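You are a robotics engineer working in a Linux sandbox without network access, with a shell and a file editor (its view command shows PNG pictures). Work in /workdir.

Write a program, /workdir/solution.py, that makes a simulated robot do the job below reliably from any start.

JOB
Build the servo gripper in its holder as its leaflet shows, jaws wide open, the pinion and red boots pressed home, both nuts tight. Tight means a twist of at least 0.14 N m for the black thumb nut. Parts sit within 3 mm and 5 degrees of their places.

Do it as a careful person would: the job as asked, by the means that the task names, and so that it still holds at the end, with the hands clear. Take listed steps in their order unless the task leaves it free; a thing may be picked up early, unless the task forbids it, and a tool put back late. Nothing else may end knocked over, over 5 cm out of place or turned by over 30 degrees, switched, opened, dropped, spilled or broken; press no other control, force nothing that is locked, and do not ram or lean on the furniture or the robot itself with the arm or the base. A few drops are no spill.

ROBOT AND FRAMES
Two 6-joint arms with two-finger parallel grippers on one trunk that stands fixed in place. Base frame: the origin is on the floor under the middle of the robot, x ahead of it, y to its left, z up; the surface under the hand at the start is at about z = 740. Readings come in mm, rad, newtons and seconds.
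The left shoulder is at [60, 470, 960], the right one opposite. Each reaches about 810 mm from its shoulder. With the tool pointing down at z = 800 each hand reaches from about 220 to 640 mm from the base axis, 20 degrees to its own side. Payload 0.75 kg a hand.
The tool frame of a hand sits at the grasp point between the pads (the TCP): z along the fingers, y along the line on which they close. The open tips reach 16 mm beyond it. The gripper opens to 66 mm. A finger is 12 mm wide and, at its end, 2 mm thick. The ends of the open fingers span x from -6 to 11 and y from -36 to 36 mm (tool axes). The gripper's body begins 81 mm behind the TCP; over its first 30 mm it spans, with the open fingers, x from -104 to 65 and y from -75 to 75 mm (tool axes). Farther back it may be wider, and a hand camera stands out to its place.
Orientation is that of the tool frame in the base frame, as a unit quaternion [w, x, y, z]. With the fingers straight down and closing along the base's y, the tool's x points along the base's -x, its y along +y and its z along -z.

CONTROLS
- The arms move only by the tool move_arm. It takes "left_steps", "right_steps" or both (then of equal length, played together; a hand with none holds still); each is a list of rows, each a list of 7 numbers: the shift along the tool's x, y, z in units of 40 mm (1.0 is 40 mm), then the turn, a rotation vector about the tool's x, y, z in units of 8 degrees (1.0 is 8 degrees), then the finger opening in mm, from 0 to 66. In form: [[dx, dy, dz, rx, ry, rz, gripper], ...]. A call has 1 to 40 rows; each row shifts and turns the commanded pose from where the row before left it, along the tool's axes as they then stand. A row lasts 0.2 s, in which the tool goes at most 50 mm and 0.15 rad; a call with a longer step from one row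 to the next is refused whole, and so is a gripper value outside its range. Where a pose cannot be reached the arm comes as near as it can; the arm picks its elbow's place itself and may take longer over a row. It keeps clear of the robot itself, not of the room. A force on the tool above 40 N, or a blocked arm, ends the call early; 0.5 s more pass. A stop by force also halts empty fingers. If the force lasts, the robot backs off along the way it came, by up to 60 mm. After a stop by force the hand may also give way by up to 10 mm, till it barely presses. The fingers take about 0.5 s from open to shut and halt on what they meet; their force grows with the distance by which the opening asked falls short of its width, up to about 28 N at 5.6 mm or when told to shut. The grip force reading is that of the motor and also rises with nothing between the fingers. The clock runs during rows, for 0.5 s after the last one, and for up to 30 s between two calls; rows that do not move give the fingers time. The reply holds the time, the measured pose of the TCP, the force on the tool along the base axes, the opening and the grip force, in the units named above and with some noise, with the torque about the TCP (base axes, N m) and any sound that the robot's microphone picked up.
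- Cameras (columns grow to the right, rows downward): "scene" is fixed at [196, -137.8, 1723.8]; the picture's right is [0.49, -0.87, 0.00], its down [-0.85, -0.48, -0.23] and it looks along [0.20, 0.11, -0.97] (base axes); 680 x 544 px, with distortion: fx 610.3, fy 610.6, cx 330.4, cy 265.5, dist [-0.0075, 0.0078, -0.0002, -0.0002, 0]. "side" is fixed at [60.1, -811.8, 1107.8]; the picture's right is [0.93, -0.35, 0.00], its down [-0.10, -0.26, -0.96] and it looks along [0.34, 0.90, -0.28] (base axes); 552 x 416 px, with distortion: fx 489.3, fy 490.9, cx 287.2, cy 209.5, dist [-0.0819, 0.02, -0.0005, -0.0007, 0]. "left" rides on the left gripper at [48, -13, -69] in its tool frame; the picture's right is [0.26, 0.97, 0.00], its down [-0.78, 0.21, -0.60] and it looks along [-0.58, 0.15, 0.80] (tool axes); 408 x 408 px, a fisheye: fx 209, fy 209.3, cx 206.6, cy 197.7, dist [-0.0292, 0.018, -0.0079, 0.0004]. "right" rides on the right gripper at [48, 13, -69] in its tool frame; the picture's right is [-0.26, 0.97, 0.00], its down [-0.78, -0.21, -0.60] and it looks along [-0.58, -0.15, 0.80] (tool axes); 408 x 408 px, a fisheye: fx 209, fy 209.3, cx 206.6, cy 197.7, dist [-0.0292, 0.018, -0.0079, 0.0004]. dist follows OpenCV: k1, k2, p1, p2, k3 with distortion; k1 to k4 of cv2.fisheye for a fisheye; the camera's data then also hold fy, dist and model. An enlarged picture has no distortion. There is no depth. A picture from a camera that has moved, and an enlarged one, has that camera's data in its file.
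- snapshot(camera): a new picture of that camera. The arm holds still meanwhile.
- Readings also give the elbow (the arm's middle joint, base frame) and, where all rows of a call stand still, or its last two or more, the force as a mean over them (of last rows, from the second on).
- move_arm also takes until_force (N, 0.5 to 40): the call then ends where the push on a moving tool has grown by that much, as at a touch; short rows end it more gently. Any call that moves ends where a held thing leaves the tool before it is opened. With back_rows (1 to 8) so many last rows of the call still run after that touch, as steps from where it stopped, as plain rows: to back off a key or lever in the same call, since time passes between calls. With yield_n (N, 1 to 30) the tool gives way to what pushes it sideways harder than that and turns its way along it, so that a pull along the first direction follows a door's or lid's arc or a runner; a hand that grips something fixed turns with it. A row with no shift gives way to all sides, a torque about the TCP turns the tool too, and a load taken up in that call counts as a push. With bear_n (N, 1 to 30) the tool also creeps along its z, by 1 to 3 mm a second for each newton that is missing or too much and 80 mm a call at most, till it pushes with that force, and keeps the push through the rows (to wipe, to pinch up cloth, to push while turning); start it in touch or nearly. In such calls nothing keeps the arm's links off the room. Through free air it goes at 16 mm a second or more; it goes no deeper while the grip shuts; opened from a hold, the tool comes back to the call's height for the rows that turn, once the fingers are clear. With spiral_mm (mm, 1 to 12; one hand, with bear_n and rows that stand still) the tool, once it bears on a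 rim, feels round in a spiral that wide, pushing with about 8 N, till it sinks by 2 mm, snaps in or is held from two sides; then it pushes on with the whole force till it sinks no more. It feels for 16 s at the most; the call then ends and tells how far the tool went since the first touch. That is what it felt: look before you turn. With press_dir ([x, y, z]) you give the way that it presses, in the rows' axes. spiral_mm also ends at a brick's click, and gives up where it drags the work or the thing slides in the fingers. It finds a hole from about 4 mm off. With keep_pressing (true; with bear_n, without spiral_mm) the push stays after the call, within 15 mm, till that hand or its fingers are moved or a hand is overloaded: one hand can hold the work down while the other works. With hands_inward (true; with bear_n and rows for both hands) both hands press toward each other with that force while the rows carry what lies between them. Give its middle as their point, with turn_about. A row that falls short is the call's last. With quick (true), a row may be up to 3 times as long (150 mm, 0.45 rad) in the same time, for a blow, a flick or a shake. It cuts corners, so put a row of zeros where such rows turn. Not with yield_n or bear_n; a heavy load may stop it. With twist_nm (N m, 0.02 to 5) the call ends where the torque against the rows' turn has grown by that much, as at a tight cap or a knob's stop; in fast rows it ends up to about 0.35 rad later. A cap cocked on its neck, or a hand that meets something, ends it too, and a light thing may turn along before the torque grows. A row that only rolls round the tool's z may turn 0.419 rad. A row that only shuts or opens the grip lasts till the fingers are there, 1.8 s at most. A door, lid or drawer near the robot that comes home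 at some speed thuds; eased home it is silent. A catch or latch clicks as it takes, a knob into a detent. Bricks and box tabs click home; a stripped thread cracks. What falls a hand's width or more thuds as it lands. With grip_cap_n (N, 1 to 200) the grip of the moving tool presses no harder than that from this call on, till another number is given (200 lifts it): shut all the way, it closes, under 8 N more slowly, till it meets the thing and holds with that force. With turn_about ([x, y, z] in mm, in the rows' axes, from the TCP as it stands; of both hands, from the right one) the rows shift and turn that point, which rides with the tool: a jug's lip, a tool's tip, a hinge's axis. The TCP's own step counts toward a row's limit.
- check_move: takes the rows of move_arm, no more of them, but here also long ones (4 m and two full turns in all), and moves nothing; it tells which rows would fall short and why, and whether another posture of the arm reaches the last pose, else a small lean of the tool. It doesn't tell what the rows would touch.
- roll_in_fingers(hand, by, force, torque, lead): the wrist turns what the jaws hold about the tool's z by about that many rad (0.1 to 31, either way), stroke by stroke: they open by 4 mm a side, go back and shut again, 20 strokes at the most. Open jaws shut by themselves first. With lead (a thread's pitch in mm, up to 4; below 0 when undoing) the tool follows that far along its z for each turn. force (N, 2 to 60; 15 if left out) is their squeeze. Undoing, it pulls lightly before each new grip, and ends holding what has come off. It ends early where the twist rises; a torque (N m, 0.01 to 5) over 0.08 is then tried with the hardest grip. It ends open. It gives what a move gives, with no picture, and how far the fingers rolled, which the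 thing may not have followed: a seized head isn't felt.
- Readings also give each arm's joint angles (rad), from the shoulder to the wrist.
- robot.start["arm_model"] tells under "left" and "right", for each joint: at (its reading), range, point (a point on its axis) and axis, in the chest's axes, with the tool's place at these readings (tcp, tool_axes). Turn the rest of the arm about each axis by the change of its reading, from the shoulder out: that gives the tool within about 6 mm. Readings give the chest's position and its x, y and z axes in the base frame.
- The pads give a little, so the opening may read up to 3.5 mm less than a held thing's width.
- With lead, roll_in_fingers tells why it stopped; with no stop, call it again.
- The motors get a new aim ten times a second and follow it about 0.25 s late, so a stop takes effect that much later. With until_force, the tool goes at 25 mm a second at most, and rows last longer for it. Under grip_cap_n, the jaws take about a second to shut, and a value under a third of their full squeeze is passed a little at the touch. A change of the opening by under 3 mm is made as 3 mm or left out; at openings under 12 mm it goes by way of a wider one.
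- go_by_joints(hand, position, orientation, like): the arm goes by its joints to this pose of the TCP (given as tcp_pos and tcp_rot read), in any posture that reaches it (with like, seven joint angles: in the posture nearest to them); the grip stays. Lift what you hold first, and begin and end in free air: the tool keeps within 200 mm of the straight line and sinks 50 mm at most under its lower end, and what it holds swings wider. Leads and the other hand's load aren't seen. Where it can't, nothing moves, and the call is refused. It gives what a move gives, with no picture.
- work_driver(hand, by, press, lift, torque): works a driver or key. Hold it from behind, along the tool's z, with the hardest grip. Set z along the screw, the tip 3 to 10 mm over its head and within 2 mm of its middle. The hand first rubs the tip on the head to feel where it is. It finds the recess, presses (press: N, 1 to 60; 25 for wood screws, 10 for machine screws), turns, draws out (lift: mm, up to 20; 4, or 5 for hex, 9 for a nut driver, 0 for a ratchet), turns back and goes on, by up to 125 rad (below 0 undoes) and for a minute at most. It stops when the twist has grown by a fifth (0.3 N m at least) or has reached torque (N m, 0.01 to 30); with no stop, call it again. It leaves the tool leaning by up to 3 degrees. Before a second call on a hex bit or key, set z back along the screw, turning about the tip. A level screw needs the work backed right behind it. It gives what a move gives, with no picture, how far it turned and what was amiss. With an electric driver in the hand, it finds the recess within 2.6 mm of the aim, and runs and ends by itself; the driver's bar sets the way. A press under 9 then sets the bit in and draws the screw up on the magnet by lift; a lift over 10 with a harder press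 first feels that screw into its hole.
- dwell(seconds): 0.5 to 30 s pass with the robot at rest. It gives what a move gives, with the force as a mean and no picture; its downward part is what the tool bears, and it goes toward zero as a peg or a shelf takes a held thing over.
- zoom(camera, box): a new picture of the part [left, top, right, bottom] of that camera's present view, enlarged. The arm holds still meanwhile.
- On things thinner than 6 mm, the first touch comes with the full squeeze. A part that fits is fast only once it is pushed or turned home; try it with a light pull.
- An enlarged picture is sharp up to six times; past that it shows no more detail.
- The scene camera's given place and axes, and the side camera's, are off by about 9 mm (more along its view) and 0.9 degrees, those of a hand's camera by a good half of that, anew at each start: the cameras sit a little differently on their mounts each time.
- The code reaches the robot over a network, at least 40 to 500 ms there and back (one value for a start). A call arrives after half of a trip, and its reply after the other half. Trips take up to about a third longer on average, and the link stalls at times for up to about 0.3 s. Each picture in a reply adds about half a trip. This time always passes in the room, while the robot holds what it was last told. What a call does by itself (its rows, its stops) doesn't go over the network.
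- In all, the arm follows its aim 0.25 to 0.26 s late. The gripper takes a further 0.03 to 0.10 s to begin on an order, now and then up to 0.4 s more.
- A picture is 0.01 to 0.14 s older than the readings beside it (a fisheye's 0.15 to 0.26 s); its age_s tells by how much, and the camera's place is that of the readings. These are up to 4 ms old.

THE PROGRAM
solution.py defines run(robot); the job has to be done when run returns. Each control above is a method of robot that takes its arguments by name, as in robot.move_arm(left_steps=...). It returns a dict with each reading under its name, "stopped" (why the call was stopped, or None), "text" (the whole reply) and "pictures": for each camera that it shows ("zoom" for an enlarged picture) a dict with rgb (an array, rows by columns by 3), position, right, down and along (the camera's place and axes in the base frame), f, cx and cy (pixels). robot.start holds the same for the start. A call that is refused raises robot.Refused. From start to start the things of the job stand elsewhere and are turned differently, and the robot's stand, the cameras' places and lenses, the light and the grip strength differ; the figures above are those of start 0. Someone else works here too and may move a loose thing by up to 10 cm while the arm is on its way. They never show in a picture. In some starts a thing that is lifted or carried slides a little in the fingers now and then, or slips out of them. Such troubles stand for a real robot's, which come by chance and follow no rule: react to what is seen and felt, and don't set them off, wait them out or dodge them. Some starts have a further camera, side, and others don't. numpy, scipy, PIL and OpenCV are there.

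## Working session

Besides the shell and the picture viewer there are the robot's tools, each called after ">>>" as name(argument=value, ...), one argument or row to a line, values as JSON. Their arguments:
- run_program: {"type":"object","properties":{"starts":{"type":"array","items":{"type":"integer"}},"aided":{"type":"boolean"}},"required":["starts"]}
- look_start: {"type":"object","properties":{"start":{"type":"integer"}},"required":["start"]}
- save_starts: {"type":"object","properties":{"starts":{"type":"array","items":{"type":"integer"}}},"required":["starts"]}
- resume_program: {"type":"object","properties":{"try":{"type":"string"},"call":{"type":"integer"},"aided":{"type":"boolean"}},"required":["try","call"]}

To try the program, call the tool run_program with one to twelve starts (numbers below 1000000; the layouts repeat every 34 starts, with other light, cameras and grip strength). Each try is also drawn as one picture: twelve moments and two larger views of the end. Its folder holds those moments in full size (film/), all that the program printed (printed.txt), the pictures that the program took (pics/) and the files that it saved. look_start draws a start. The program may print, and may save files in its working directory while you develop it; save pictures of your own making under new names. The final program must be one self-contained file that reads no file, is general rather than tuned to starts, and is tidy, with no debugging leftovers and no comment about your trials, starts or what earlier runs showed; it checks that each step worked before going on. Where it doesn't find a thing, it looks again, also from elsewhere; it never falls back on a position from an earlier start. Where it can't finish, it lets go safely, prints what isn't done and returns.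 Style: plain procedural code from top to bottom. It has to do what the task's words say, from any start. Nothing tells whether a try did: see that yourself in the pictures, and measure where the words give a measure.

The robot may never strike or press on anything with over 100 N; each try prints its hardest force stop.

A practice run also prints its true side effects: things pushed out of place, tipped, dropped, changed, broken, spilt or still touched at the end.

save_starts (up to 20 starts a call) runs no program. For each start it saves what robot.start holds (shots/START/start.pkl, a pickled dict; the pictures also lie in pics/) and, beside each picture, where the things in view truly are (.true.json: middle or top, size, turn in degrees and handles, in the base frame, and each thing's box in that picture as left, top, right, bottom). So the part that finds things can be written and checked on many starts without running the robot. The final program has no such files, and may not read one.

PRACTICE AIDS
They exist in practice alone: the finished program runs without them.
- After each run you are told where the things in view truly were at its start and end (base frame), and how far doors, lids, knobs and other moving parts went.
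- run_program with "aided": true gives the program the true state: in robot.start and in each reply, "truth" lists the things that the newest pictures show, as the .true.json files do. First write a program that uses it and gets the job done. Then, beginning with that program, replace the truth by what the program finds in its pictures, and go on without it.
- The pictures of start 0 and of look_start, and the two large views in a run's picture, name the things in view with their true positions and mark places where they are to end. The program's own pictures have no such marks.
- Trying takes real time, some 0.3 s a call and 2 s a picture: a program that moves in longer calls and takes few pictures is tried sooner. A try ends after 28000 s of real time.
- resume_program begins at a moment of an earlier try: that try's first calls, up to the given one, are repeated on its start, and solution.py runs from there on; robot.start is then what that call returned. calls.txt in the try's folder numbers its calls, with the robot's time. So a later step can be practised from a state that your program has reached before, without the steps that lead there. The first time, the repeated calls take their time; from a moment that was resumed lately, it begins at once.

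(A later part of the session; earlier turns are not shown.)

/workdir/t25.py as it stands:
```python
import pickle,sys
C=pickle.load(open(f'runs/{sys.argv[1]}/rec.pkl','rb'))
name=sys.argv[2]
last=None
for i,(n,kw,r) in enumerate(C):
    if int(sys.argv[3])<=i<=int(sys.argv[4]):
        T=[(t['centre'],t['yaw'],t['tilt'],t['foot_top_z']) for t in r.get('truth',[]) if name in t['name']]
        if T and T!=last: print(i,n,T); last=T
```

```bash
cd /workdir; grep -n "STEP nut" runs/034_start40/log.txt | cut -c1-50; awk 'NR>=735 && NR<=846' runs/034_start40/log.txt | cut -c1-230 | grep -vE "sink|refine"; python3 t25.py 034_start40 boot 930 1026 | cut -c1-150
```

```text
516:615 1112 STEP nut [([551.0, 89.0, 748.0], -120
703:855 1618 STEP nut [([452.0, -5.0, 814.0], -163
894 1690 part boot True [-0.5 0.3 0. 0. 0. -0.1]
896 1694 gripped 19.1 22.5 [([512.0, -130.0, 749.0], -58.0, 90, [740.0, 759.0]), ([319.0, 166.0, 749.0], -175.0, 90, [740.0, 759.0])]
896 1694 slip [-1.4 0.6 -1.8 -0.3 -1. 0.2]
898 1696 in hand found 0.59 n 117 [-0. -0.1 -0.4 0.1 0.2 -0.4]
901 1704 in hand found 0.61 n 114 [0.1 -0. -0.1 -0.1 0.1 0. ]
903 1704 built rack left found 0.63 n 44 [-0.2 -0.2 0.1 -0. 0.3 -0.1]
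905 1708 in hand found 0.63 n 114 [0. -0. -0.1 0. -0. 0. ]
907 1711  aim [0.65 -0.89] [-0. 0.1 -0. ] h 5.8
908 1712  aim [0.73 -0.29] [0.2 -0.4 -0.2] h 2.5
909 1713  aim [-1.15 -0.63] [0.1 -0.1 -0.4] h 1.1
910 1714  aim [1.05 0.52] [0.5 -0.3 0.1] h 2.4
911 1716  aim [-1.05 0.43] [0.6 0.4 -0.2] h 5.3
912 1717  aim [1.05 -0.09] [0.3 0.2 0.5] h 4.9
913 1718  aim [-0.05 -0.11] [0.4 0.4 0.2] h 5.6
914 1720 peck (0, 0) 3.5 [-1.1 0.7 -1.7 0. 0.2 0.1] [-11. 8. 5.]
915 1721 peck (0, 0) 6.0 [-0.9 0.8 -1.8 -0. 0.2 0.1] [-11. 8. 6.]
916 1727 peck (0, 0) None [0.3 1.1 -2.1 -0.3 -0.1 0.5] [1. -1. 6.]
920 1731 in hand found 0.60 n 114 [0.1 -0. 0.1 0. 0.3 -0.3]
922 1734  aim [0.19 0.14] [0.7 -0.2 0.3] h 7.3
923 1735 peck (0, 0) 3.5 [-1.1 -1. -1.3 -0.9 0.1 -0.4] [-1. 1. 3.]
924 1737 peck (0, 0) 6.0 [-0.9 -1. -1.4 -0.9 0. -0.5] [-2. 2. 3.]
925 1743 peck (0, 0) None [-0.2 -0.4 -1.9 -1.2 -0.1 0. ] [-4. 2. 6.]
929 1746 in hand found 0.63 n 113 [0.4 -0.1 -0.2 0.9 1.6 0.4]
931 1750  aim [-0.96 -2.16] [1. 0.4 -0.5] h 5.3
932 1751  aim [-0.29 -0.21] [1.6 -0.5 -0.8] h 3.3
933 1752 peck (0.8, 0) 3.5 [1. 0.3 -0.3 -0.7 -1.5 1. ] [0. 0. 4.]
934 1754 peck (0.8, 0) 6.0 [0.9 -0.1 -1.3 -1.1 -1.6 1. ] [-9. 9. 6.]
935 1759 peck (0.8, 0) None [1.2 -0.6 -1.6 -1.5 -1.8 1. ] [2. -2. 6.]
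939 1763 in hand found 0.65 n 113 [0.2 -0.1 -0.1 0.5 0.5 0.2]
941 1766  aim [-0.74 -0.58] [1.7 1. -1. ] h 7.8
942 1767  aim [0.45 -0.19] [1.3 1. -0.5] h 1.7
943 1768 peck (-0.8, 0) 3.5 [-0.7 -0.4 -1.3 1.1 -1.1 0.5] [-4. 3. 4.]
944 1770 peck (-0.8, 0) 6.0 [-0.2 -0.5 -1.6 0.9 -1.2 0.6] [-10. 8. 6.]
945 1776 peck (-0.8, 0) None [0.2 -0.3 -1.6 1.1 -1.3 0.2] [1. -1. 4.]
949 1779 in hand found 0.65 n 115 [0.1 0. -0.1 -0.1 0.2 -0.3]
951 1782  aim [1.93 -0.23] [1.6 1. -0. ] h 6.9
952 1784  aim [-0.76 -0.69] [1.4 1.3 -0.7] h 7.2
953 1785  aim [-0.13 -1.17] [1. 0.5 -0.9] h 2.5
954 1786  aim [0.39 0.66] [1.3 0.7 -0.9] h 3.2
955 1787  aim [0.66 0.56] [1.2 1. -0.6] h 3.0
956 1788  aim [0.35 0.38] [1.1 1. -0.7] h 2.3
957 1790 peck (0, 0.8) 3.5 [0.2 0.6 -1.2 0.8 -0.8 0.8] [-5. 4. 4.]
958 1791 peck (0, 0.8) 6.0 [0.3 0.6 -1.4 0.6 -0.8 1. ] [-4. 4. 6.]
959 1797 peck (0, 0.8) None [0.2 0.2 -1.7 0.3 -0.7 0.8] [-2. 1. 6.]
963 1800 in hand found 0.63 n 117 [0.2 0. -0.2 -0.3 0.5 -0.2]
965 1803  aim [0.15 -0.91] [0.9 0.8 -0. ] h 4.8
966 1804  aim [0.9 -0.9] [1. 0.5 0. ] h 5.7
967 1806  aim [0.01 -0.39] [1.2 0.7 -0.2] h 6.8
968 1808 peck (0, -0.8) 3.5 [1. 0.2 -1.4 0.1 -1.1 0.5] [-12. 10. 4.]
969 1809 peck (0, -0.8) 6.0 [1.8 0.6 -1.6 -0. -1.3 0.6] [-11. 11. 6.]
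970 1815 peck (0, -0.8) None [1.9 -0.6 -1.9 -0.6 -1.7 -0. ] [0. -0. 5.]
974 1818 in hand found 0.63 n 116 [0.1 -0. -0.1 0.3 0.2 0.2]
976 1821  aim [-0.48 0.19] [0.6 0. -0.3] h 7.7
977 1823 peck (1.1, 1.1) 3.5 [0.4 0.5 -1.5 -0.3 -0.1 0.2] [-1. 1. 5.]
978 1824 peck (1.1, 1.1) 6.0 [0.6 0.4 -1.5 0. -0.2 -0.1] [-2. 2. 4.]
979 1830 peck (1.1, 1.1) None [0.1 -0.1 -2.3 -0.2 -0.3 0. ] [2. -1. 4.]
983 1834 in hand found 0.65 n 117 [0.6 -0. -0.4 0. 1.6 -0. ]
985 1836  aim [-0.42 -0.03] [1.9 0.8 0. ] h 7.2
986 1838 peck (-1.1, -1.1) 3.5 [-1.3 -0.2 -0.4 0.4 -1.5 -0. ] [-7. 4. 3.]
987 1839 peck (-1.1, -1.1) 6.0 [-1.5 -0.5 -1.6 0.2 -1.5 0.1] [-3. 2. 3.]
988 1845 peck (-1.1, -1.1) None [-3.5 -1.8 -4.4 -0.3 -1.3 0. ] [-0. -0. 6.]
990 1845 in hand found 0.23 n 120 [0.6 0.1 -0.4 -0.6 1.4 -0. ]
991 1845 in hand found 0.72 n 115 [3.3 -0.1 -3. 0.1 15.7 -0.2]
993 1852 slid [-1. -1. 18.2 -0.3 -0.1 0. ] [-12. 13. 5.]
994 1853 slid [-0.1 0.1 18.5 0.3 -0.2 -0.2] [-12. 11. 5.]
995 1859 rubbed [-1.8 -0. 17.1 0.1 0. -0. ] [1. 0. 9.]
996 1860 slid [-1.1 0.7 17.5 -0.2 -0.5 0.2] [-8. 9. 7.]
997 1866 rubbed [-2.5 1.6 17. -0.2 -0.4 0.4] [9. -8. 9.]
998 1867 slid [-1.7 2.3 17. 0.2 -0.5 0.3] [2. 1. 7.]
999 1873 rubbed [-4.4 2.1 12.6 -0.4 0. 0.5] [3. -1. 6.]
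1000 1875 pressed 7 [33.1 1.8 90. ] [-10.6 10.7 9.4] ''
1002 1878 opened out [-0.5 2.6 1.7] [3. -2. 3.]
1003 1879 opened out [0. 2.8 1.6] [-9. 11. 3.]
1005 1882 opened [-1.2 -0.4 -0.1] [6. -5. 0.]
1010 1886 built boot left found 0.46 n 93 [5.9 -1. 4.3 1.7 0.4 0.2]
1012 1898 TRAVEL SHORT None (array([1.16, 3.89, 13.67]), array([0.03, -0.02, 0. ]))
1014 1898 built boot right found 0.26 n 157 [-1.5 -0.6 -0.3 -1.1 -1.1 -0.3]
1018 1905 pressed 10 [41.5 -2.7 99.8] [2.5 1.4 12.8] ''
1019 1907 pressed 15 [42.6 -3.1 99.4] [2.1 1.1 20. ] ''
1020 1908 pressed 20 [42.9 -3.2 99.3] [11.8 12.3 27.3] ''
1021 1910 pressed 24 [44.4 -3.3 98.4] [3.3 3.2 30.4] ''
1022 1912 pressed 28 [44.7 -3.3 98.3] [10.8 9.5 36.5] ''
1023 1913 TEXT stopped in row 2 (right hand): the force on the tool passed its limit at 40 N (the readings are from after the stop); the commanded pose is now the measured one
1026 1917 pushed -6.663407782579725 '' [([512.0, -130.0, 749.0], -58.0, 90, [740.0, 759.0]), ([486.0, -15.0, 819.0], 87.0, 90, [806.0, 832.0])]
1026 1917 STEP boot [([512.0, -130.0, 749.0], -58.0, 90, [740.0, 759.0]), ([486.0, -15.0, 819.0], 87.0, 90, [806.0, 832.0])] [([485.0, -5.0, 778.0], -90.0, 0, [744.0, 813.0])]
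930 zoom [([512.0, -130.0, 749.0], -58.0, 90, [740.0, 759.0]), ([486.0, -44.0, 858.0], 91.0, 91, [847.0, 870.0])]
931 move_arm [([512.0, -130.0, 749.0], -58.0, 90, [740.0, 759.0]), ([486.0, -43.0, 857.0], 91.0, 91, [846.0, 869.0])]
932 move_arm [([512.0, -130.0, 749.0], -58.0, 90, [740.0, 759.0]), ([486.0, -44.0, 855.0], 91.0, 90, [844.0, 867.0])]
933 move_arm [([512.0, -130.0, 749.0], -58.0, 90, [740.0, 759.0]), ([485.0, -44.0, 852.0], 91.0, 90, [840.0, 863.0])]
934 move_arm [([512.0, -130.0, 749.0], -58.0, 90, [740.0, 759.0]), ([485.0, -44.0, 851.0], 91.0, 89, [839.0, 862.0])]
935 move_arm [([512.0, -130.0, 749.0], -58.0, 90, [740.0, 759.0]), ([485.0, -45.0, 850.0], 91.0, 89, [839.0, 862.0])]
937 move_arm [([512.0, -130.0, 749.0], -58.0, 90, [740.0, 759.0]), ([485.0, -45.0, 851.0], 92.0, 89, [839.0, 863.0])]
938 move_arm [([512.0, -130.0, 749.0], -58.0, 90, [740.0, 759.0]), ([485.0, -45.0, 857.0], 91.0, 89, [845.0, 868.0])]
939 zoom [([512.0, -130.0, 749.0], -58.0, 90, [740.0, 759.0]), ([485.0, -45.0, 857.0], 91.0, 89, [845.0, 869.0])]
940 zoom [([512.0, -130.0, 749.0], -58.0, 90, [740.0, 759.0]), ([485.0, -45.0, 858.0], 91.0, 89, [846.0, 869.0])]
941 move_arm [([512.0, -130.0, 749.0], -58.0, 90, [740.0, 759.0]), ([485.0, -43.0, 860.0], 90.0, 92, [848.0, 872.0])]
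942 move_arm [([512.0, -130.0, 749.0], -58.0, 90, [740.0, 759.0]), ([484.0, -43.0, 854.0], 90.0, 91, [842.0, 865.0])]
943 move_arm [([512.0, -130.0, 749.0], -58.0, 90, [740.0, 759.0]), ([484.0, -43.0, 851.0], 90.0, 92, [839.0, 862.0])]
944 move_arm [([512.0, -130.0, 749.0], -58.0, 90, [740.0, 759.0]), ([483.0, -43.0, 851.0], 90.0, 91, [839.0, 862.0])]
945 move_arm [([512.0, -130.0, 749.0], -58.0, 90, [740.0, 759.0]), ([483.0, -44.0, 851.0], 89.0, 91, [839.0, 862.0])]
947 move_arm [([512.0, -130.0, 749.0], -58.0, 90, [740.0, 759.0]), ([483.0, -44.0, 851.0], 89.0, 91, [839.0, 863.0])]
948 move_arm [([512.0, -130.0, 749.0], -58.0, 90, [740.0, 759.0]), ([484.0, -45.0, 857.0], 89.0, 92, [845.0, 868.0])]
949 zoom [([512.0, -130.0, 749.0], -58.0, 90, [740.0, 759.0]), ([484.0, -45.0, 857.0], 89.0, 92, [845.0, 869.0])]
950 zoom [([512.0, -130.0, 749.0], -58.0, 90, [740.0, 759.0]), ([485.0, -45.0, 858.0], 89.0, 92, [846.0, 870.0])]
951 move_arm [([512.0, -130.0, 749.0], -58.0, 90, [740.0, 759.0]), ([483.0, -44.0, 859.0], 89.0, 91, [847.0, 871.0])]
952 move_arm [([512.0, -130.0, 749.0], -58.0, 90, [740.0, 759.0]), ([486.0, -44.0, 859.0], 90.0, 92, [847.0, 871.0])]
953 move_arm [([512.0, -130.0, 749.0], -58.0, 90, [740.0, 759.0]), ([485.0, -43.0, 854.0], 90.0, 91, [843.0, 866.0])]
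954 move_arm [([512.0, -130.0, 749.0], -58.0, 90, [740.0, 759.0]), ([484.0, -45.0, 855.0], 90.0, 91, [843.0, 867.0])]
955 move_arm [([512.0, -130.0, 749.0], -58.0, 90, [740.0, 759.0]), ([484.0, -45.0, 855.0], 90.0, 91, [843.0, 866.0])]
956 move_arm [([512.0, -130.0, 749.0], -58.0, 90, [740.0, 759.0]), ([485.0, -44.0, 854.0], 90.0, 91, [842.0, 866.0])]
957 move_arm [([512.0, -130.0, 749.0], -58.0, 90, [740.0, 759.0]), ([484.0, -44.0, 851.0], 90.0, 91, [839.0, 862.0])]
958 move_arm [([512.0, -130.0, 749.0], -58.0, 90, [740.0, 759.0]), ([484.0, -44.0, 850.0], 90.0, 91, [839.0, 862.0])]
959 move_arm [([512.0, -130.0, 749.0], -58.0, 90, [740.0, 759.0]), ([484.0, -44.0, 850.0], 90.0, 90, [839.0, 862.0])]
961 move_arm [([512.0, -130.0, 749.0], -58.0, 90, [740.0, 759.0]), ([484.0, -44.0, 851.0], 90.0, 90, [839.0, 862.0])]
962 move_arm [([512.0, -130.0, 749.0], -58.0, 90, [740.0, 759.0]), ([485.0, -45.0, 858.0], 90.0, 91, [846.0, 869.0])]
963 zoom [([512.0, -130.0, 749.0], -58.0, 90, [740.0, 759.0]), ([485.0, -45.0, 858.0], 90.0, 91, [846.0, 870.0])]
964 zoom [([512.0, -130.0, 749.0], -58.0, 90, [740.0, 759.0]), ([485.0, -45.0, 858.0], 90.0, 91, [847.0, 870.0])]
965 move_arm [([512.0, -130.0, 749.0], -58.0, 90, [740.0, 759.0]), ([484.0, -44.0, 857.0], 89.0, 91, [846.0, 869.0])]
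966 move_arm [([512.0, -130.0, 749.0], -58.0, 90, [740.0, 759.0]), ([483.0, -44.0, 858.0], 89.0, 91, [846.0, 870.0])]
967 move_arm [([512.0, -130.0, 749.0], -58.0, 90, [740.0, 759.0]), ([484.0, -44.0, 859.0], 89.0, 91, [848.0, 871.0])]
968 move_arm [([512.0, -130.0, 749.0], -58.0, 90, [740.0, 759.0]), ([484.0, -45.0, 851.0], 90.0, 90, [839.0, 862.0])]
969 move_arm [([512.0, -130.0, 749.0], -58.0, 90, [740.0, 759.0]), ([485.0, -46.0, 851.0], 90.0, 90, [839.0, 862.0])]
970 move_arm [([512.0, -130.0, 749.0], -58.0, 90, [740.0, 759.0]), ([484.0, -46.0, 850.0], 89.0, 90, [839.0, 862.0])]
972 move_arm [([512.0, -130.0, 749.0], -58.0, 90, [740.0, 759.0]), ([486.0, -47.0, 855.0], 90.0, 90, [843.0, 866.0])]
973 move_arm [([512.0, -130.0, 749.0], -58.0, 90, [740.0, 759.0]), ([487.0, -49.0, 860.0], 89.0, 90, [849.0, 872.0])]
974 zoom [([512.0, -130.0, 749.0], -58.0, 90, [740.0, 759.0]), ([487.0, -50.0, 861.0], 89.0, 90, [849.0, 873.0])]
975 zoom [([512.0, -130.0, 749.0], -58.0, 90, [740.0, 759.0]), ([487.0, -50.0, 861.0], 89.0, 90, [850.0, 873.0])]
976 move_arm [([512.0, -130.0, 749.0], -58.0, 90, [740.0, 759.0]), ([487.0, -46.0, 860.0], 90.0, 91, [849.0, 871.0])]
977 move_arm [([512.0, -130.0, 749.0], -58.0, 90, [740.0, 759.0]), ([485.0, -45.0, 851.0], 90.0, 90, [839.0, 862.0])]
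978 move_arm [([512.0, -130.0, 749.0], -58.0, 90, [740.0, 759.0]), ([485.0, -45.0, 851.0], 89.0, 91, [839.0, 862.0])]
979 move_arm [([512.0, -130.0, 749.0], -58.0, 90, [740.0, 759.0]), ([484.0, -45.0, 850.0], 89.0, 90, [839.0, 862.0])]
980 zoom [([512.0, -130.0, 749.0], -58.0, 90, [740.0, 759.0]), ([484.0, -44.0, 850.0], 89.0, 90, [839.0, 862.0])]
981 move_arm [([512.0, -130.0, 749.0], -58.0, 90, [740.0, 759.0]), ([483.0, -44.0, 851.0], 89.0, 90, [839.0, 862.0])]
982 move_arm [([512.0, -130.0, 749.0], -58.0, 90, [740.0, 759.0]), ([483.0, -45.0, 860.0], 89.0, 91, [848.0, 872.0])]
983 zoom [([512.0, -130.0, 749.0], -58.0, 90, [740.0, 759.0]), ([483.0, -45.0, 860.0], 89.0, 91, [849.0, 872.0])]
984 zoom [([512.0, -130.0, 749.0], -58.0, 90, [740.0, 759.0]), ([483.0, -45.0, 861.0], 89.0, 91, [849.0, 872.0])]
985 move_arm [([512.0, -130.0, 749.0], -58.0, 90, [740.0, 759.0]), ([484.0, -44.0, 860.0], 89.0, 91, [848.0, 871.0])]
986 move_arm [([512.0, -130.0, 749.0], -58.0, 90, [740.0, 759.0]), ([484.0, -43.0, 852.0], 89.0, 91, [840.0, 864.0])]
987 move_arm [([512.0, -130.0, 749.0], -58.0, 90, [740.0, 759.0]), ([484.0, -43.0, 851.0], 89.0, 91, [839.0, 862.0])]
988 move_arm [([512.0, -130.0, 749.0], -58.0, 90, [740.0, 759.0]), ([483.0, -41.0, 850.0], 89.0, 90, [837.0, 863.0])]
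989 zoom [([512.0, -130.0, 749.0], -58.0, 90, [740.0, 759.0]), ([483.0, -40.0, 850.0], 89.0, 90, [837.0, 864.0])]
992 zoom [([512.0, -130.0, 749.0], -58.0, 90, [740.0, 759.0]), ([483.0, -39.0, 850.0], 89.0, 90, [837.0, 864.0])]
993 move_arm [([512.0, -130.0, 749.0], -58.0, 90, [740.0, 759.0]), ([484.0, -44.0, 851.0], 91.0, 90, [839.0, 862.0])]
994 move_arm [([512.0, -130.0, 749.0], -58.0, 90, [740.0, 759.0]), ([484.0, -45.0, 851.0], 90.0, 91, [839.0, 863.0])]
995 move_arm [([512.0, -130.0, 749.0], -58.0, 90, [740.0, 759.0]), ([485.0, -43.0, 851.0], 91.0, 89, [838.0, 863.0])]
996 move_arm [([512.0, -130.0, 749.0], -58.0, 90, [740.0, 759.0]), ([485.0, -44.0, 851.0], 91.0, 89, [838.0, 864.0])]
997 move_arm [([512.0, -130.0, 749.0], -58.0, 90, [740.0, 759.0]), ([486.0, -42.0, 850.0], 91.0, 89, [838.0, 863.0])]
998 move_arm [([512.0, -130.0, 749.0], -58.0, 90, [740.0, 759.0]), ([487.0, -43.0, 851.0], 92.0, 89, [838.0, 864.0])]
999 move_arm [([512.0, -130.0, 749.0], -58.0, 90, [740.0, 759.0]), ([487.0, -39.0, 850.0], 90.0, 88, [836.0, 864.0])]
1000 move_arm [([512.0, -130.0, 749.0], -58.0, 90, [740.0, 759.0]), ([487.0, -37.0, 850.0], 90.0, 88, [835.0, 864.0])]
1001 move_arm [([512.0, -130.0, 749.0], -58.0, 90, [740.0, 759.0]), ([487.0, -36.0, 849.0], 91.0, 88, [835.0, 864.0])]
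1002 move_arm [([512.0, -130.0, 749.0], -58.0, 90, [740.0, 759.0]), ([487.0, -42.0, 850.0], 90.0, 89, [836.0, 864.0])]
1003 move_arm [([512.0, -130.0, 749.0], -58.0, 90, [740.0, 759.0]), ([487.0, -43.0, 850.0], 90.0, 90, [836.0, 864.0])]
1004 move_arm [([512.0, -130.0, 749.0], -58.0, 90, [740.0, 759.0]), ([487.0, -43.0, 851.0], 90.0, 90, [836.0, 865.0])]
1005 move_arm [([512.0, -130.0, 749.0], -58.0, 90, [740.0, 759.0]), ([486.0, -15.0, 819.0], 87.0, 90, [806.0, 832.0])]
1020 move_arm [([512.0, -130.0, 749.0], -58.0, 90, [740.0, 759.0]), ([485.0, -15.0, 819.0], 87.0, 90, [806.0, 832.0])]
1023 move_arm [([512.0, -130.0, 749.0], -58.0, 90, [740.0, 759.0]), ([486.0, -15.0, 819.0], 87.0, 90, [806.0, 832.0])]
```

```bash
cd /workdir; awk 'NR>=704 && NR<=738' runs/034_start40/log.txt | cut -c1-250 | grep -vE "sink|refine"; python3 t25.py 034_start40 boot 855 900 | cut -c1-150; echo; awk 'NR>=604 && NR<=642' runs/034_start48/log.txt | cut -c1-250 | grep -vE "sink|refine"; python3 t25.py 034_start48 boot 700 725 | cut -c1-150; grep -n "def boot_shape" -A22 src/c_models.py; grep -n "BOOT_SIZE =" src/*.py
```

```text
855 1618 CHECKPOINT done nut cpu 98
855 1618 3.5 [(85.0, 'r', np.float64(35.0), 2), (85.0, 'r', np.float64(32.5), 2), (82.5, 'r', np.float64(30.0), 2), (80.0, 'r', np.float64(30.0), 0), (80.0, 'l', np.float64(35.0), 2), (80.0, 'l', np.float64(32.5), 2)]
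857 1624 tighten right at [0. 0. 11.] z [0.5 0. -0.87] x [-0.87 0. -0.5 ] [-352.5 -432.5] 0.5715847936766494
861 1631 settle [-0. 0.1 -0.7] [0. 1. -3.]
862 1633  piece 0.02 idle -9.00 walked 1.8 30.8 [16. 14. -6.] [-163.0, 2.0] [806.0, 806.0] [7.0, -20.0]
863 1635  piece 0.05 idle -9.00 walked 0.6 30.8 [-10. -12. 1.] [-163.0, 2.0] [806.0, 806.0] [7.0, -20.0]
864 1637  piece 0.05 idle -9.00 walked 1.1 30.8 [-11. -13. -0.] [-163.0, 2.0] [806.0, 806.0] [7.0, -20.0]
865 1640 back [-1.4 0.2 -0.1] [-16. -12. 1.] [-163.0, 2.0]
867 1643  piece 0.15 idle 0.02 walked 1.7 20.7 [12. 10. 0.] [-162.0, 2.0] [809.0, 807.0] [11.0, -16.0]
868 1645  piece 0.30 idle 0.05 walked 0.6 20.7 [-10. -10. 2.] [-163.0, 1.0] [806.0, 806.0] [7.0, -20.0]
870 1649 back [0.7 0.2 -0.3] [-15. -12. 2.] [-163.0, 1.0]
872 1653  piece 0.15 idle 0.02 walked 0.6 20.7 [15. 14. -5.] [-163.0, 1.0] [806.0, 806.0] [7.0, -20.0]
873 1654  piece 0.27 idle 0.05 walked 0.7 20.7 [-8. -10. 2.] [-163.0, 1.0] [806.0, 806.0] [7.0, -20.0]
876 1658 opened [-0.1 -0.2 -0.1] [6. 5. -1.]
880 1662 built nut right found 0.42 n 101 [-0.7 1.2 0.6 0.1 0.8 0. ]
884 1668 fixtures 654.0 [array([212., 4.])]
886 1668 built rack scene found 0.68 n 193 [-1. 0. 0.8 0.3 -0. 0.1]
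886 1668 plan boot part 0.0 seat 0.3 direct 2.6 best 2.6 left build at [0. 0. 15.] z [-0.82 0. -0.57] x [-0.57 0. 0.82] None
886 1668 plan boot part 0.0 seat 0.3 direct inf best 7.6 right move at [-2. 1. 12.] z [-0.94 0.34 -0. ] x [-0.34 -0.94 0. ] (1, array([391.8, -30. , 749.7, 0. , -90. , 0. ]))
888 1682 part boot True [-0.3 3.6 0. 0. 0. 0.3]
889 1682 part boot True [0.1 0.4 0. 0. 0. -0. ]
894 1690 part boot True [-0.5 0.3 0. 0. 0. -0.1]
855 zoom [([512.0, -130.0, 749.0], -58.0, 90, [740.0, 759.0]), ([317.0, 165.0, 749.0], 78.0, 90, [740.0, 759.0])]
895 move_arm [([512.0, -130.0, 749.0], -58.0, 90, [740.0, 759.0]), ([319.0, 165.0, 749.0], -174.0, 90, [740.0, 759.0])]
896 move_arm [([512.0, -130.0, 749.0], -58.0, 90, [740.0, 759.0]), ([319.0, 166.0, 749.0], -175.0, 90, [740.0, 759.0])]
897 move_arm [([512.0, -130.0, 749.0], -58.0, 90, [740.0, 759.0]), ([319.0, 165.0, 776.0], 146.0, 91, [767.0, 786.0])]
898 zoom [([512.0, -130.0, 749.0], -58.0, 90, [740.0, 759.0]), ([319.0, 166.0, 776.0], 146.0, 91, [767.0, 786.0])]
899 move_arm [([512.0, -130.0, 749.0], -58.0, 90, [740.0, 759.0]), ([318.0, 166.0, 866.0], 150.0, 90, [856.0, 875.0])]
900 move_arm [([512.0, -130.0, 749.0], -58.0, 90, [740.0, 759.0]), ([484.0, -43.0, 870.0], 90.0, 90, [858.0, 881.0])]

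700 1088 STEP boot [([485.0, 55.0, 831.0], 91.0, 0, [819.0, 843.0]), ([529.0, -28.0, 749.0], 174.0, 90, [740.0, 759.0])] [([485.0, 95.0, 778.0], -90.0, 0, [744.0, 813.0])]
700 1088 CHECKPOINT done boot cpu 101
703 1092 fixtures 656.0 [array([213., -101.])]
705 1092 built rack scene found 0.74 n 209 [-3.1 -0.1 0.7 0. 0. -1.2]
705 1092 plan boot part 1.2 seat 0.0 direct inf best 9.7 right askew at [0. 0. 12.] z [-0.87 -0.43 0.25] x [-0.5 0.75 -0.43] (1, array([329.1, -10.3, 748.7, -90.7, -52.4, -90.7]))
706 1100 TRAVEL SHORT None (array([4.05, 5.21, 18.54]), array([0.03, -0.02, -0. ]))
707 1100 part boot True [-0. -0.3 0. 0. 0. -0. ]
712 1105 part boot True [0. -0.1 0. 0. 0. -0. ]
715 1109 gripped 25.5 31.774802069691198 [([485.0, 55.0, 831.0], 91.0, 0, [819.0, 843.0]), ([529.0, -29.0, 749.0], -22.0, 90, [740.0, 759.0])]
715 1109 slip [-0.4 0.7 -1.5 -0.4 0.3 -0.3]
717 1110 in hand found 0.18 n 152 [-0.2 1. 0.1 -1. 0.1 -1.5]
718 1110 in hand found 0.39 n 144 [-0.8 -0.4 -0.1 -14.7 0.5 -25.7]
720 1118 TEXT heard: thud, thud, thud / stopped in row 15 (right hand): the held thing left the tool; the commanded pose is now the measured one
720 1118 SLIPPED boot 0.0 [([485.0, 55.0, 831.0], 91.0, 0, [819.0, 843.0]), ([310.0, -19.0, 9.0], 125.0, 90, [0.0, 19.0])]
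726 1126 candidates boot []
726 1126 candidates boot [('0.14', array([334., -193.])), ('0.13', array([286., -194.])), ('0.00', array([618., 270.])), ('0.00', array([614., 72.]))]
727 1126 examine boot False [('0.32', array([345.3, -175.3, 748.6, 18.8, -88.6, 18.8])), ('0.27', array([321.8, -177.3, 748.6, 105.7, -35.8, 105.8])), ('0.25', array([339.3, -181.3, 748.6, 38.8, -83.8, 38.8]))]
728 1126 examine boot False [('0.34', array([279.9, -178.9, 748.7, 114.8, -23.2, 114.7])), ('0.30', array([282.3, -195.3, 748.7, -110.2, -29.8, -110.3])), ('0.27', array([294.7, -196.4, 748.7, -53.9, -77.8, -53.9]))]
729 1131 TRAVEL SHORT None (array([0.67, -2.84, 15.01]), array([-0.02, -0.03, -0. ]))
730 1131 candidates boot [('0.00', array([616., 3.])), ('0.00', array([541., 128.]))]
732 1133 candidates boot [('0.00', array([501., 234.])), ('0.00', array([544., 203.]))]
734 1139 TRAVEL SHORT None (array([3.13, 3.74, 11.27]), array([0.03, -0.02, -0. ]))
735 1139 candidates boot []
738 1145 candidates boot []
740 1152 TRAVEL SHORT None (array([2.66, 7.4 , 11.38]), array([0.03, -0.01, -0. ]))
741 1152 candidates boot [('0.00', array([377., -15.]))]
741 1152 fixtures 656.0 [array([213., -101.])]
744 1155 built rack scene found 0.73 n 209 [-0. -0.2 0.6 0. 0.1 -1.2]
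746 1155 candidates boot []
700 move_arm [([485.0, 55.0, 831.0], 91.0, 0, [819.0, 843.0]), ([529.0, -28.0, 749.0], 174.0, 90, [740.0, 759.0])]
713 move_arm [([485.0, 55.0, 831.0], 91.0, 0, [819.0, 843.0]), ([529.0, -29.0, 749.0], -38.0, 90, [740.0, 759.0])]
714 move_arm [([485.0, 55.0, 831.0], 91.0, 0, [819.0, 843.0]), ([529.0, -29.0, 749.0], -29.0, 90, [740.0, 759.0])]
715 move_arm [([485.0, 55.0, 831.0], 91.0, 0, [819.0, 843.0]), ([529.0, -29.0, 749.0], -22.0, 90, [740.0, 759.0])]
716 move_arm [([485.0, 55.0, 831.0], 91.0, 0, [819.0, 843.0]), ([529.0, -28.0, 773.0], -3.0, 90, [763.0, 782.0])]
717 zoom [([485.0, 55.0, 831.0], 91.0, 0, [819.0, 843.0]), ([529.0, -28.0, 773.0], -2.0, 90, [763.0, 782.0])]
718 zoom [([485.0, 55.0, 831.0], 91.0, 0, [819.0, 843.0]), ([529.0, -28.0, 773.0], -2.0, 90, [764.0, 782.0])]
719 move_arm [([485.0, 55.0, 831.0], 91.0, 0, [819.0, 843.0]), ([530.0, -29.0, 870.0], -11.0, 90, [861.0, 880.0])]
720 move_arm [([485.0, 55.0, 831.0], 91.0, 0, [819.0, 843.0]), ([310.0, -19.0, 9.0], 125.0, 90, [0.0, 19.0])]
81:def boot_shape(size=BOOT_SIZE):
82-    x, y = size / 2
83-    mouth, seam = outline(rectangle(1.7 - x, x - 1.7, 1.7 - y, y - 1.7), 0), outline(rectangle(-x, x, -y, y), 20.8)
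84-    return make_shape([block(-x, x, -y, y, 0, 23.7)], [mouth, seam])
85-
86-
87-def finger_shape(side):
88-    """One finger of the shut gripper, in the tool frame."""
89-    mirror = np.array([1, side, 1])
90-    tip = np.array([[-0.9, 0, 16], [9.3, 0, 16], [9.3, 0.1, 16], [-0.9, 0.1, 16]])
91-    middle = np.array([[-14.4, 3.7, -22], [16.3, 3.7, -22], [16.3, 19.4, -22], [-14.4, 19.4, -22]])
92-    root = [(16.3, -22), (25, -31), (28, -38), (27, -44), (21, -50), (21, -81), (-22, -81), (-22, -45), (-14.4, -22)]
93-    root = np.array([[min(x, most), y, z] for x, z in root for y, most in ((4.5, 19), (15, 28), (24, 28))])
94-    return make_shape([loft(tip * mirror, middle * mirror)], hidden=[{"corners": root * mirror}])
95-
96-
97-SHAPES = {"holder": holder_shape(), "housing": housing_shape(), "servo": servo_shape(), "plate": plate_shape(),
98-          "pinion": pinion_shape(), "rack": rack_shape(), "cover": cover_shape(), "nut": nut_shape(),
99-          "boot": boot_shape()}
100-FINGERS = {side: finger_shape(side) for side in SIDES}
101-
102-
103-def surface_points(corners, gap):
src/c_models.py:8:BOOT_SIZE = np.array([18.5, 22.5])
```

```bash
cd /workdir; cat src/h_planning.py
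```

```text
# ---------------------------------------------------------------------------
# Planning: which hand takes a part, and how, so that it can also build it in
# ---------------------------------------------------------------------------

# For each kind: how many turns about its z leave it the same, and the ways that it can be set down.
# The first of these is how it comes.
SYMMETRY = {"holder": 1, "servo": 1, "plate": 2, "pinion": 24, "rack": 1, "cover": 2, "nut": 24, "boot": 2}
RESTS = {kind: [np.eye(4)] for kind in SYMMETRY}
RESTS["servo"] += [turn_x(np.pi / 2), turn_x(-np.pi / 2)]
RESTS["pinion"] += [turn_y(33 * DEG)]
RESTS["rack"] += [turn_x(-18 * DEG)]
RESTS["nut"] += [turn_y(55 * DEG), turn_y(105 * DEG)]
RESTS["boot"] = [turn_y(-np.pi / 2), turn_x(np.pi / 2), np.eye(4)]

APPROACH_GAP, TIGHT_GAP, RELEASE_GAP = 6.0, 3.5, 3.0
TIGHT_COST, DETOUR_COST, FAILURE_COST = 4.0, 4.0, 3.0
LIMIT_MARGINS = np.array([0.16, 0.045, 0.16, 0.16, 0.16, 0.16])

# How far ahead of the shoulder the wrist and the hand keep clear of the robot's body,
# and the ledge that stands out from it: how far under the shoulder, and how far out.
WRIST_AHEAD, HAND_AHEAD = 160.0, 100.0
LEDGE_UNDER, LEDGE_OUT = 80.0, 28.0

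# Where the fingertips may take a part to build it in: x, y, the z of their lowest corner,
# the heading across the closing line, the width, and a cost.
HOLDS = {
    "servo": [(x, 0, 25, 0, 20, 0.04 * abs(x)) for x in (-8, 0, 10)] + [(0, 0, 29.5, 90, 40, 2.0)],
    "plate": [(x, 0, 6.2, 0, 49.2, 0.04 * x) for x in (21, 30)] + [(48.2, 0, 5.5, 90, 3.5, 3.5)]
             + [(0, STUD_Y, 5.5, heading, 16, 2 + abs(heading - 90) / 25) for heading in (70, 90, 110)],
    "pinion": [(0, 0, 15, 0, 12, 0)],
    "rack": [(0, 0, 23, 0, 16, 0), (0, 0, 23, 90, 12, 0.2), (0, 0, 36, 0, 16, 1), (0, 0, 36, 90, 12, 1.2)],
    "cover": [(0, y, 2.2, 90, 36, 0.04 * y) for y in (0, 12, 20, 27)],
    "nut": [(0, 0, 7, 0, 21.4, 0)],
    "boot": [(0, 0, 10, 0, 22.5, 0), (0, 0, 10, 90, 18.5, 0.3)],
}

# Where a part may be pinched from any side just to move it: the point, the closing axis and the width.
PINCHES = {
    "servo": [((0, 0, 34), "x", 40), ((0, 0, 11), "x", 40), ((0, 0, 17), "y", 20), ((8, 0, 17), "z", 35)],
    "plate": [((42, y, 2), "z", 4) for y in (-33, 33)] + [((25, 37, 2), "z", 4), ((-25, 37, 2), "z", 4)],
    "pinion": [((0, 0, 19), "y", 12), ((0, 0, 8), "y", 25), ((0, 0, 12.5), "z", 25)],
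    "rack": [((0, 0, z), axis, width) for z in (25, 42) for axis, width in (("x", 12), ("y", 16))]
            + [((-25, 16, 4), "y", 9), ((-25, 16, 4), "z", 8)],
    "cover": [((0, y, 4), "x", 36) for y in (0, 25)] + [((11, 15, 4), "z", 8), ((0, 36, 4), "z", 8)],
    "nut": [((0, 0, 11), "y", 21.4), ((0, 0, 8), "z", 16)],
    "boot": [((0, 0, 12), "x", 18.5), ((0, 0, 12), "y", 22.5), ((0, 0, 12), "z", 23.7)],
}
CLOSING_ALONG = {"x": turn_z(np.pi / 2), "y": np.eye(4), "z": turn_x(np.pi / 2)}


def grasps_in(frame, holds, leans, use="build"):
    """Poses of the tool in the part's frame, each with the width that it grips, a cost and its use."""
    grasps = []
    for x, y, z, heading, width, cost in holds:
        for lean in leans * DEG:
            place = frame @ shift(x, y, z + np.cos(lean) + 5.1 * abs(np.sin(lean)))
            for flipped in (False, True):
                pose = place @ tool_along(heading * DEG, lean, flipped) @ shift(-TIP)
                grasps.append({"pose": pose, "width": width, "cost": cost + (lean / 0.7) ** 2, "use": use})
    return grasps


def askew_grasps(frame, x, z, length, width):
    """Grasps at any heading on a box, which may turn as they shut."""
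    holds = [(x, 0, z, a, width * abs(np.cos(a * DEG)) + length * abs(np.sin(a * DEG)), 3.0)
             for a in range(0, 180, 10) if a % 90]
    return grasps_in(frame, holds, np.arange(-50, 51, 10), "askew")


def clearance(bodies, points, enough):
    """The least distance of the points from the bodies, up to what is enough."""
    least = enough
    for shape, pose in bodies:
        own = (points - pose[:3, 3]) @ pose[:3, :3]
        near = np.all((own > shape["low"] - enough) & (own < shape["high"] + enough), axis=1)
        if near.any():
            least = min(least, depth_outside(shape["solids"], own[near]).min())
    return least


def shuts_freely(kind, grasp):
    """Whether the fingers meet the part with their pads first."""
    return all(clearance([(SHAPES[kind], inverse(grasp["pose"]))], finger_points(grasp["width"] + 2 * gap), 2) > least
               for gap, least in ((1, -0.3), (2.5, 0.5), (4, 1.2), (APPROACH_GAP, 1.2)))


def grasps_for(kind):
    grasps = grasps_in(np.eye(4), HOLDS[kind], np.arange(0 if SYMMETRY[kind] > 2 else -70, 71, 5))
    for (point, axis, width), angle, roll in itertools.product(PINCHES[kind], np.arange(0, 360, 10) * DEG, (0, np.pi)):
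        pose = shift(point) @ CLOSING_ALONG[axis] @ turn_y(angle) @ turn_z(roll) @ shift(2 * UP - TIP)
        grasps.append({"pose": pose, "width": width, "cost": 1.5, "use": "move"})
    if kind == "boot":
        grasps += askew_grasps(turn_y(np.pi / 2), -12, -3, 23.7, 22.5)
    if kind == "nut":
        grasps += grasps_in(turn_x(np.pi), [(0, 0, -13.5, 0, 21.4, 1.5)], np.arange(0, 61, 10), "move")
    if kind == "rack":
        grasps += askew_grasps(np.eye(4), 0, 36, 12, 16)
    return [grasp for grasp in grasps if shuts_freely(kind, grasp)]


GRASPS = {kind: grasps_for(kind) for kind in HOLDS}
TURNS = {kind: np.array([turn_z(2 * np.pi * k / count) for k in range(count)]) for kind, count in SYMMETRY.items()}


def posture_cost(arm, pose, lenient=False):
    """How near a pose, or each of an array of them, takes the arm to its limits; infinite beyond them."""
    joints, wrist = joints_for(arm, pose), wrist_of(arm, pose)
    reach, bend = np.linalg.norm(wrist, axis=-1), joints[..., 4]
    room = (np.minimum(joints - arm["limits"][:, 0], arm["limits"][:, 1] - joints) / LIMIT_MARGINS).min(axis=-1)
    ahead, up = (pose[..., k, :3] @ HAND_CORNERS.T + pose[..., k, 3:] - arm["shoulder"][k] for k in (0, 2))
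    hand = (ahead - np.clip(-up - LEDGE_UNDER, 0, LEDGE_OUT)).min(axis=-1)
    from_body = np.minimum(wrist[..., 0] - WRIST_AHEAD, hand - HAND_AHEAD)
    works = (room > 0.2) & (reach < UPPER_ARM + FOREARM - 1) & (from_body > -15)
    if not lenient:
        works &= (room > 1) & (reach < SAFE_REACH + 6) & (from_body > 0)
        works &= (bend > 0.25) & (np.abs(joints[..., 3]) < 1.8)
    excess = np.maximum([(reach - 550) / 28, (0.6 - bend) / 0.3, (3 - room) / 1.5, (25 - from_body) / 20], 0)
    return np.where(works, np.sum(excess ** 2, axis=0), np.inf)


def obstacles(work, but=None, fixtures=True):
    """Everything that stands on the table, as bodies in the room."""
    kit = placed(holder_pose(work), built_bodies(work, but)) + loose_bodies(work, but)
    return kit + work["fixtures"] if fixtures else kit


def swept(points, heights):
    return np.vstack([points + height * UP for height in heights])


def crowding_cost(work, bodies, own, pose, opening):
    """How near the hand comes to things on its way down to the pose; infinite where it would touch."""
    over_table = apply(pose, HAND_CORNERS)[:, 2].min() - table_height(work)
    if over_table < 10 or abs(pose[2, 1]) > 0.75:
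        return np.inf
    fingers = swept(apply(pose, finger_points(opening)), (0, 5, 11, 25))
    if fingers[:, 2].min() < table_height(work) + 0.5 or clearance([own], fingers, 2) < 1.2:
        return np.inf
    finger_room = clearance(bodies, fingers, 5)
    hand_room = clearance(bodies + [own], swept(apply(pose, HAND_POINTS), (0, 30)), 25) if finger_room > 0.9 else 0
    if hand_room < 9:
        return np.inf
    return (((25 - hand_room) / 12) ** 2 + ((5 - finger_room) / 3.5) ** 2
            + (max(60 - over_table, 0) / 35) ** 2 + (pose[2, 1] / 0.3) ** 2)


def best_hold(work, arm, kind, pose, grasp, bodies, gap, lenient=False):
    """The cheapest way to hold a part at a pose by a grasp: its cost, and the pose as it is then turned.

    Lenient, it gives the least bad one where a planned hold has just ceased to work.
    """
    turned = pose @ TURNS[kind]
    tools = turned @ grasp["pose"]
    costs, best = posture_cost(arm, tools, lenient), (np.inf, pose)
    for failed in work["failed"]:
        if failed["kind"] == kind and failed["hand"] == arm["hand"]:
            costs += FAILURE_COST * np.all(np.abs(tools - failed["tool"]) < [0.3, 0.3, 0.3, 15], axis=(1, 2))
    for k in np.argsort(costs):
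        if costs[k] >= best[0]:
            break
        crowding = crowding_cost(work, bodies, (SHAPES[kind], pose), tools[k], grasp["width"] + 2 * gap)
        cost = costs[k] + (min(crowding, 30) if lenient else crowding)
        best = (cost, turned[k]) if cost < best[0] else best
    return best


def centre_of(kind):
    return (SHAPES[kind]["low"] + SHAPES[kind]["high"]) / 2


def middle_of(kind, pose):
    return apply(pose, centre_of(kind))


def apart(kind, pose, other):
    """The shift and the turn from one pose of a part to another, as small as its symmetry lets them be."""
    turned = inverse(pose) @ other @ TURNS[kind]
    return to_six(turned[np.argmax(np.trace(turned, axis1=1, axis2=2))])


def resting(work, kind, pose):
    """The pose, moved up or down onto the table."""
    return lifted(pose, table_height(work) - apply(pose, SHAPES[kind]["corners"])[:, 2].min())


def laid_flat(work, kind, pose):
    """The pose, set level on the table if it nearly lies so on one of its sides; else None."""
    normals = hull_planes(apply(pose, SHAPES[kind]["corners"]))[:, :3]
    own_axes = np.vstack([pose[:3, :3].T, -pose[:3, :3].T])
    for sides in (own_axes, normals):
        down = sides[np.argmin(sides[:, 2])]
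        level = about(shift(middle_of(kind, pose)), turn(np.cross(UP, down))) @ pose
        if down[2] < -np.cos(6 * DEG) and abs(resting(work, kind, level)[2, 3] - level[2, 3]) < 3.5:
            return resting(work, kind, level)
    return None


def lying_at(work, kind, place, rests, step):
    """Poses of a part that rests with its middle over a place, turned by every step of so many degrees."""
    poses = []
    for rest in rests:
        period = 360 / SYMMETRY[kind] if abs(rest[2, 2]) > 0.99 else 360
        for angle in np.arange(0, period if period > 30 else 1, step) * DEG:
            poses.append(resting(work, kind, shift(*place[:2], 0) @ turn_z(angle) @ rest @ shift(-centre_of(kind))))
    return poses


def free_places(work, part):
    """Patches of the mat that have room for the part, the best first."""
    bodies, corners = obstacles(work, but=part), SHAPES[part["kind"]]["corners"] - centre_of(part["kind"])
    radius = max(np.linalg.norm(apply(rest, corners)[:, :2], axis=1).max() for rest in RESTS[part["kind"]])
    places = []
    for x, y in itertools.product(np.arange(*REACHED[:2], 15), np.arange(*REACHED[2:], 15)):
        if mat_room(work, x, y) > radius + 8 and all(np.hypot(x - a, y - b) > 45 for a, b in work["shunned"]):
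            column = np.array([[x, y, table_height(work) + z] for z in (3, 12)])
            room = clearance(bodies, column, radius + 35) - radius
            places += [(0.08 * np.hypot(x - 340, y) - room, x, y)] if room > 10 else []
    chosen = []
    for _, x, y in sorted(places):
        if len(chosen) < 12 and all(np.hypot(x - a, y - b) > 50 for a, b in chosen):
            chosen.append((x, y))
    return chosen


def holds_for(work, part):
    """Each arm with each of the part's grasps."""
    return list(itertools.product(work["arms"].values(), GRASPS[part["kind"]]))


def hold_costs(work, part, pose, gap, uses, lenient=False):
    """The cost of each hold, with the part at a pose."""
    bodies = obstacles(work, but=part)
    costs = np.array([best_hold(work, arm, part["kind"], pose, grasp, bodies, gap, lenient)[0]
                      if grasp["use"] in uses else np.inf for arm, grasp in holds_for(work, part)])
    return np.where(costs < 29, costs, np.inf)


def pick_costs(work, part):
    """The hold costs of a part where it lies; where it is hard to get at, also with less room than is usual."""
    as_it_came = abs((part["pose"] @ inverse(RESTS[part["kind"]][0]))[2, 2]) > 0.99
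    uses = ("build", "move", "askew") if as_it_came else ("build", "move")
    costs = hold_costs(work, part, part["pose"], APPROACH_GAP, uses)
    if costs.min() > TIGHT_COST + 1:
        costs = np.minimum(costs, hold_costs(work, part, part["pose"], TIGHT_GAP, uses, lenient=True) + TIGHT_COST)
    return costs


def rests_for(work, part):
    """The ways to set a part down: those of its kind, and as it lies."""
    flat, rests = laid_flat(work, part["kind"], part["pose"]), RESTS[part["kind"]]
    if flat is None or any(flat[2, :3] @ rest[2, :3] > 0.99 for rest in rests):
        return rests
    return [*rests, shift(-flat[:3, 3]) @ flat]


def spot_costs(work, part):
    """Poses in which to set the part down, and for each the hold costs as if nothing stood near it."""
    kind, grasps = part["kind"], GRASPS[part["kind"]]
    tools = TURNS[kind][:, None] @ np.array([grasp["pose"] for grasp in grasps])
    places, spots, costs = free_places(work, part), [], []
    for index, rest in enumerate(rests_for(work, part)):
        own = (SHAPES[kind], resting(work, kind, rest))
        alone = np.array([[crowding_cost(work, [], own, own[1] @ tool, grasp["width"] + 2 * APPROACH_GAP)
                           for tool, grasp in zip(row, grasps)] for row in tools]) + 2.0 * (index > 0)
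        works = alone < np.inf
        for spot in (spot for place in places for spot in lying_at(work, kind, place, [rest], 30)):
            each = np.array([alone] * len(HANDS))
            each[:, works] += [posture_cost(arm, spot @ tools[works]) for arm in work["arms"].values()]
            spots.append(spot)
            costs.append(each.min(axis=1).ravel())
    return spots, np.array(costs)


def cheapest_route(at_part, at_spots, at_seat, for_moving):
    """The cost of the cheapest way to the seat, its first hold, and its pairs of spot and hold on the way."""
    holding, lying = [at_seat], []
    for _ in range(3):
        lying.append((at_spots + holding[-1]).min(axis=1))
        holding.append((at_spots + lying[-1][:, None]).min(axis=0) + for_moving)
    totals = at_part + np.array(holding)
    stops, first = np.unravel_index(np.argmin(totals), totals.shape)
    route, hold = [], first
    for left in reversed(range(stops)):
        spot = np.argmin(at_spots[:, hold] + lying[left])
        route.append((spot, hold))
        hold = np.argmin(at_spots[spot] + holding[left])
        route.append((spot, hold))
    return totals.min(), first, route


def plan(work, part, seat, detour=False):
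    """The next move of a part, or None: its cost, arm, grasp and the spot to set the part down (None: its seat)."""
    holds = holds_for(work, part)
    own = np.array([grasp["cost"] for _, grasp in holds])
    at_part, at_seat = pick_costs(work, part), hold_costs(work, part, seat, RELEASE_GAP, ("build",)) + own
    if at_seat.min() == np.inf:
        at_seat = hold_costs(work, part, seat, RELEASE_GAP, ("build",), lenient=True) + own
    direct = at_part + at_seat + 100 * detour
    best = (direct.min(), *holds[np.argmin(direct)], None)
    if at_seat.min() + DETOUR_COST < best[0] and at_part.min() < np.inf:
        spots, at_spots = spot_costs(work, part)
        bodies, checked = obstacles(work, but=part), set()
        for _ in range(300 if spots else 0):
            cost, first, route = cheapest_route(at_part, at_spots, at_seat, DETOUR_COST + own / 2)
            if detour and not route:
                at_seat = np.where(np.arange(len(holds)) == first, np.inf, at_seat)
                continue
            if cost >= best[0] - 0.7:
                break
            for spot, hold in set(route) - checked:
                arm, grasp = holds[hold]
                among_others = best_hold(work, arm, part["kind"], spots[spot], grasp, bodies, APPROACH_GAP)[0]
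                more = max(among_others - at_spots[spot, hold], 0)
                at_spots[spot, hold] += more
                cost += more
            checked |= set(route)
            if cost < best[0]:
                best = (cost, *holds[first], spots[route[0][0]])
                legs = len(route) // 2  #D
    note("plan", part["kind"], "part %.1f seat %.1f direct %.1f best %.1f" % (at_part.min(), at_seat.min(), direct.min(), best[0]), best[1]["hand"], best[2]["use"], describe(best[2]), None if best[3] is None else (legs, six(best[3])))  #D
    return best if best[0] < 100 else None
```

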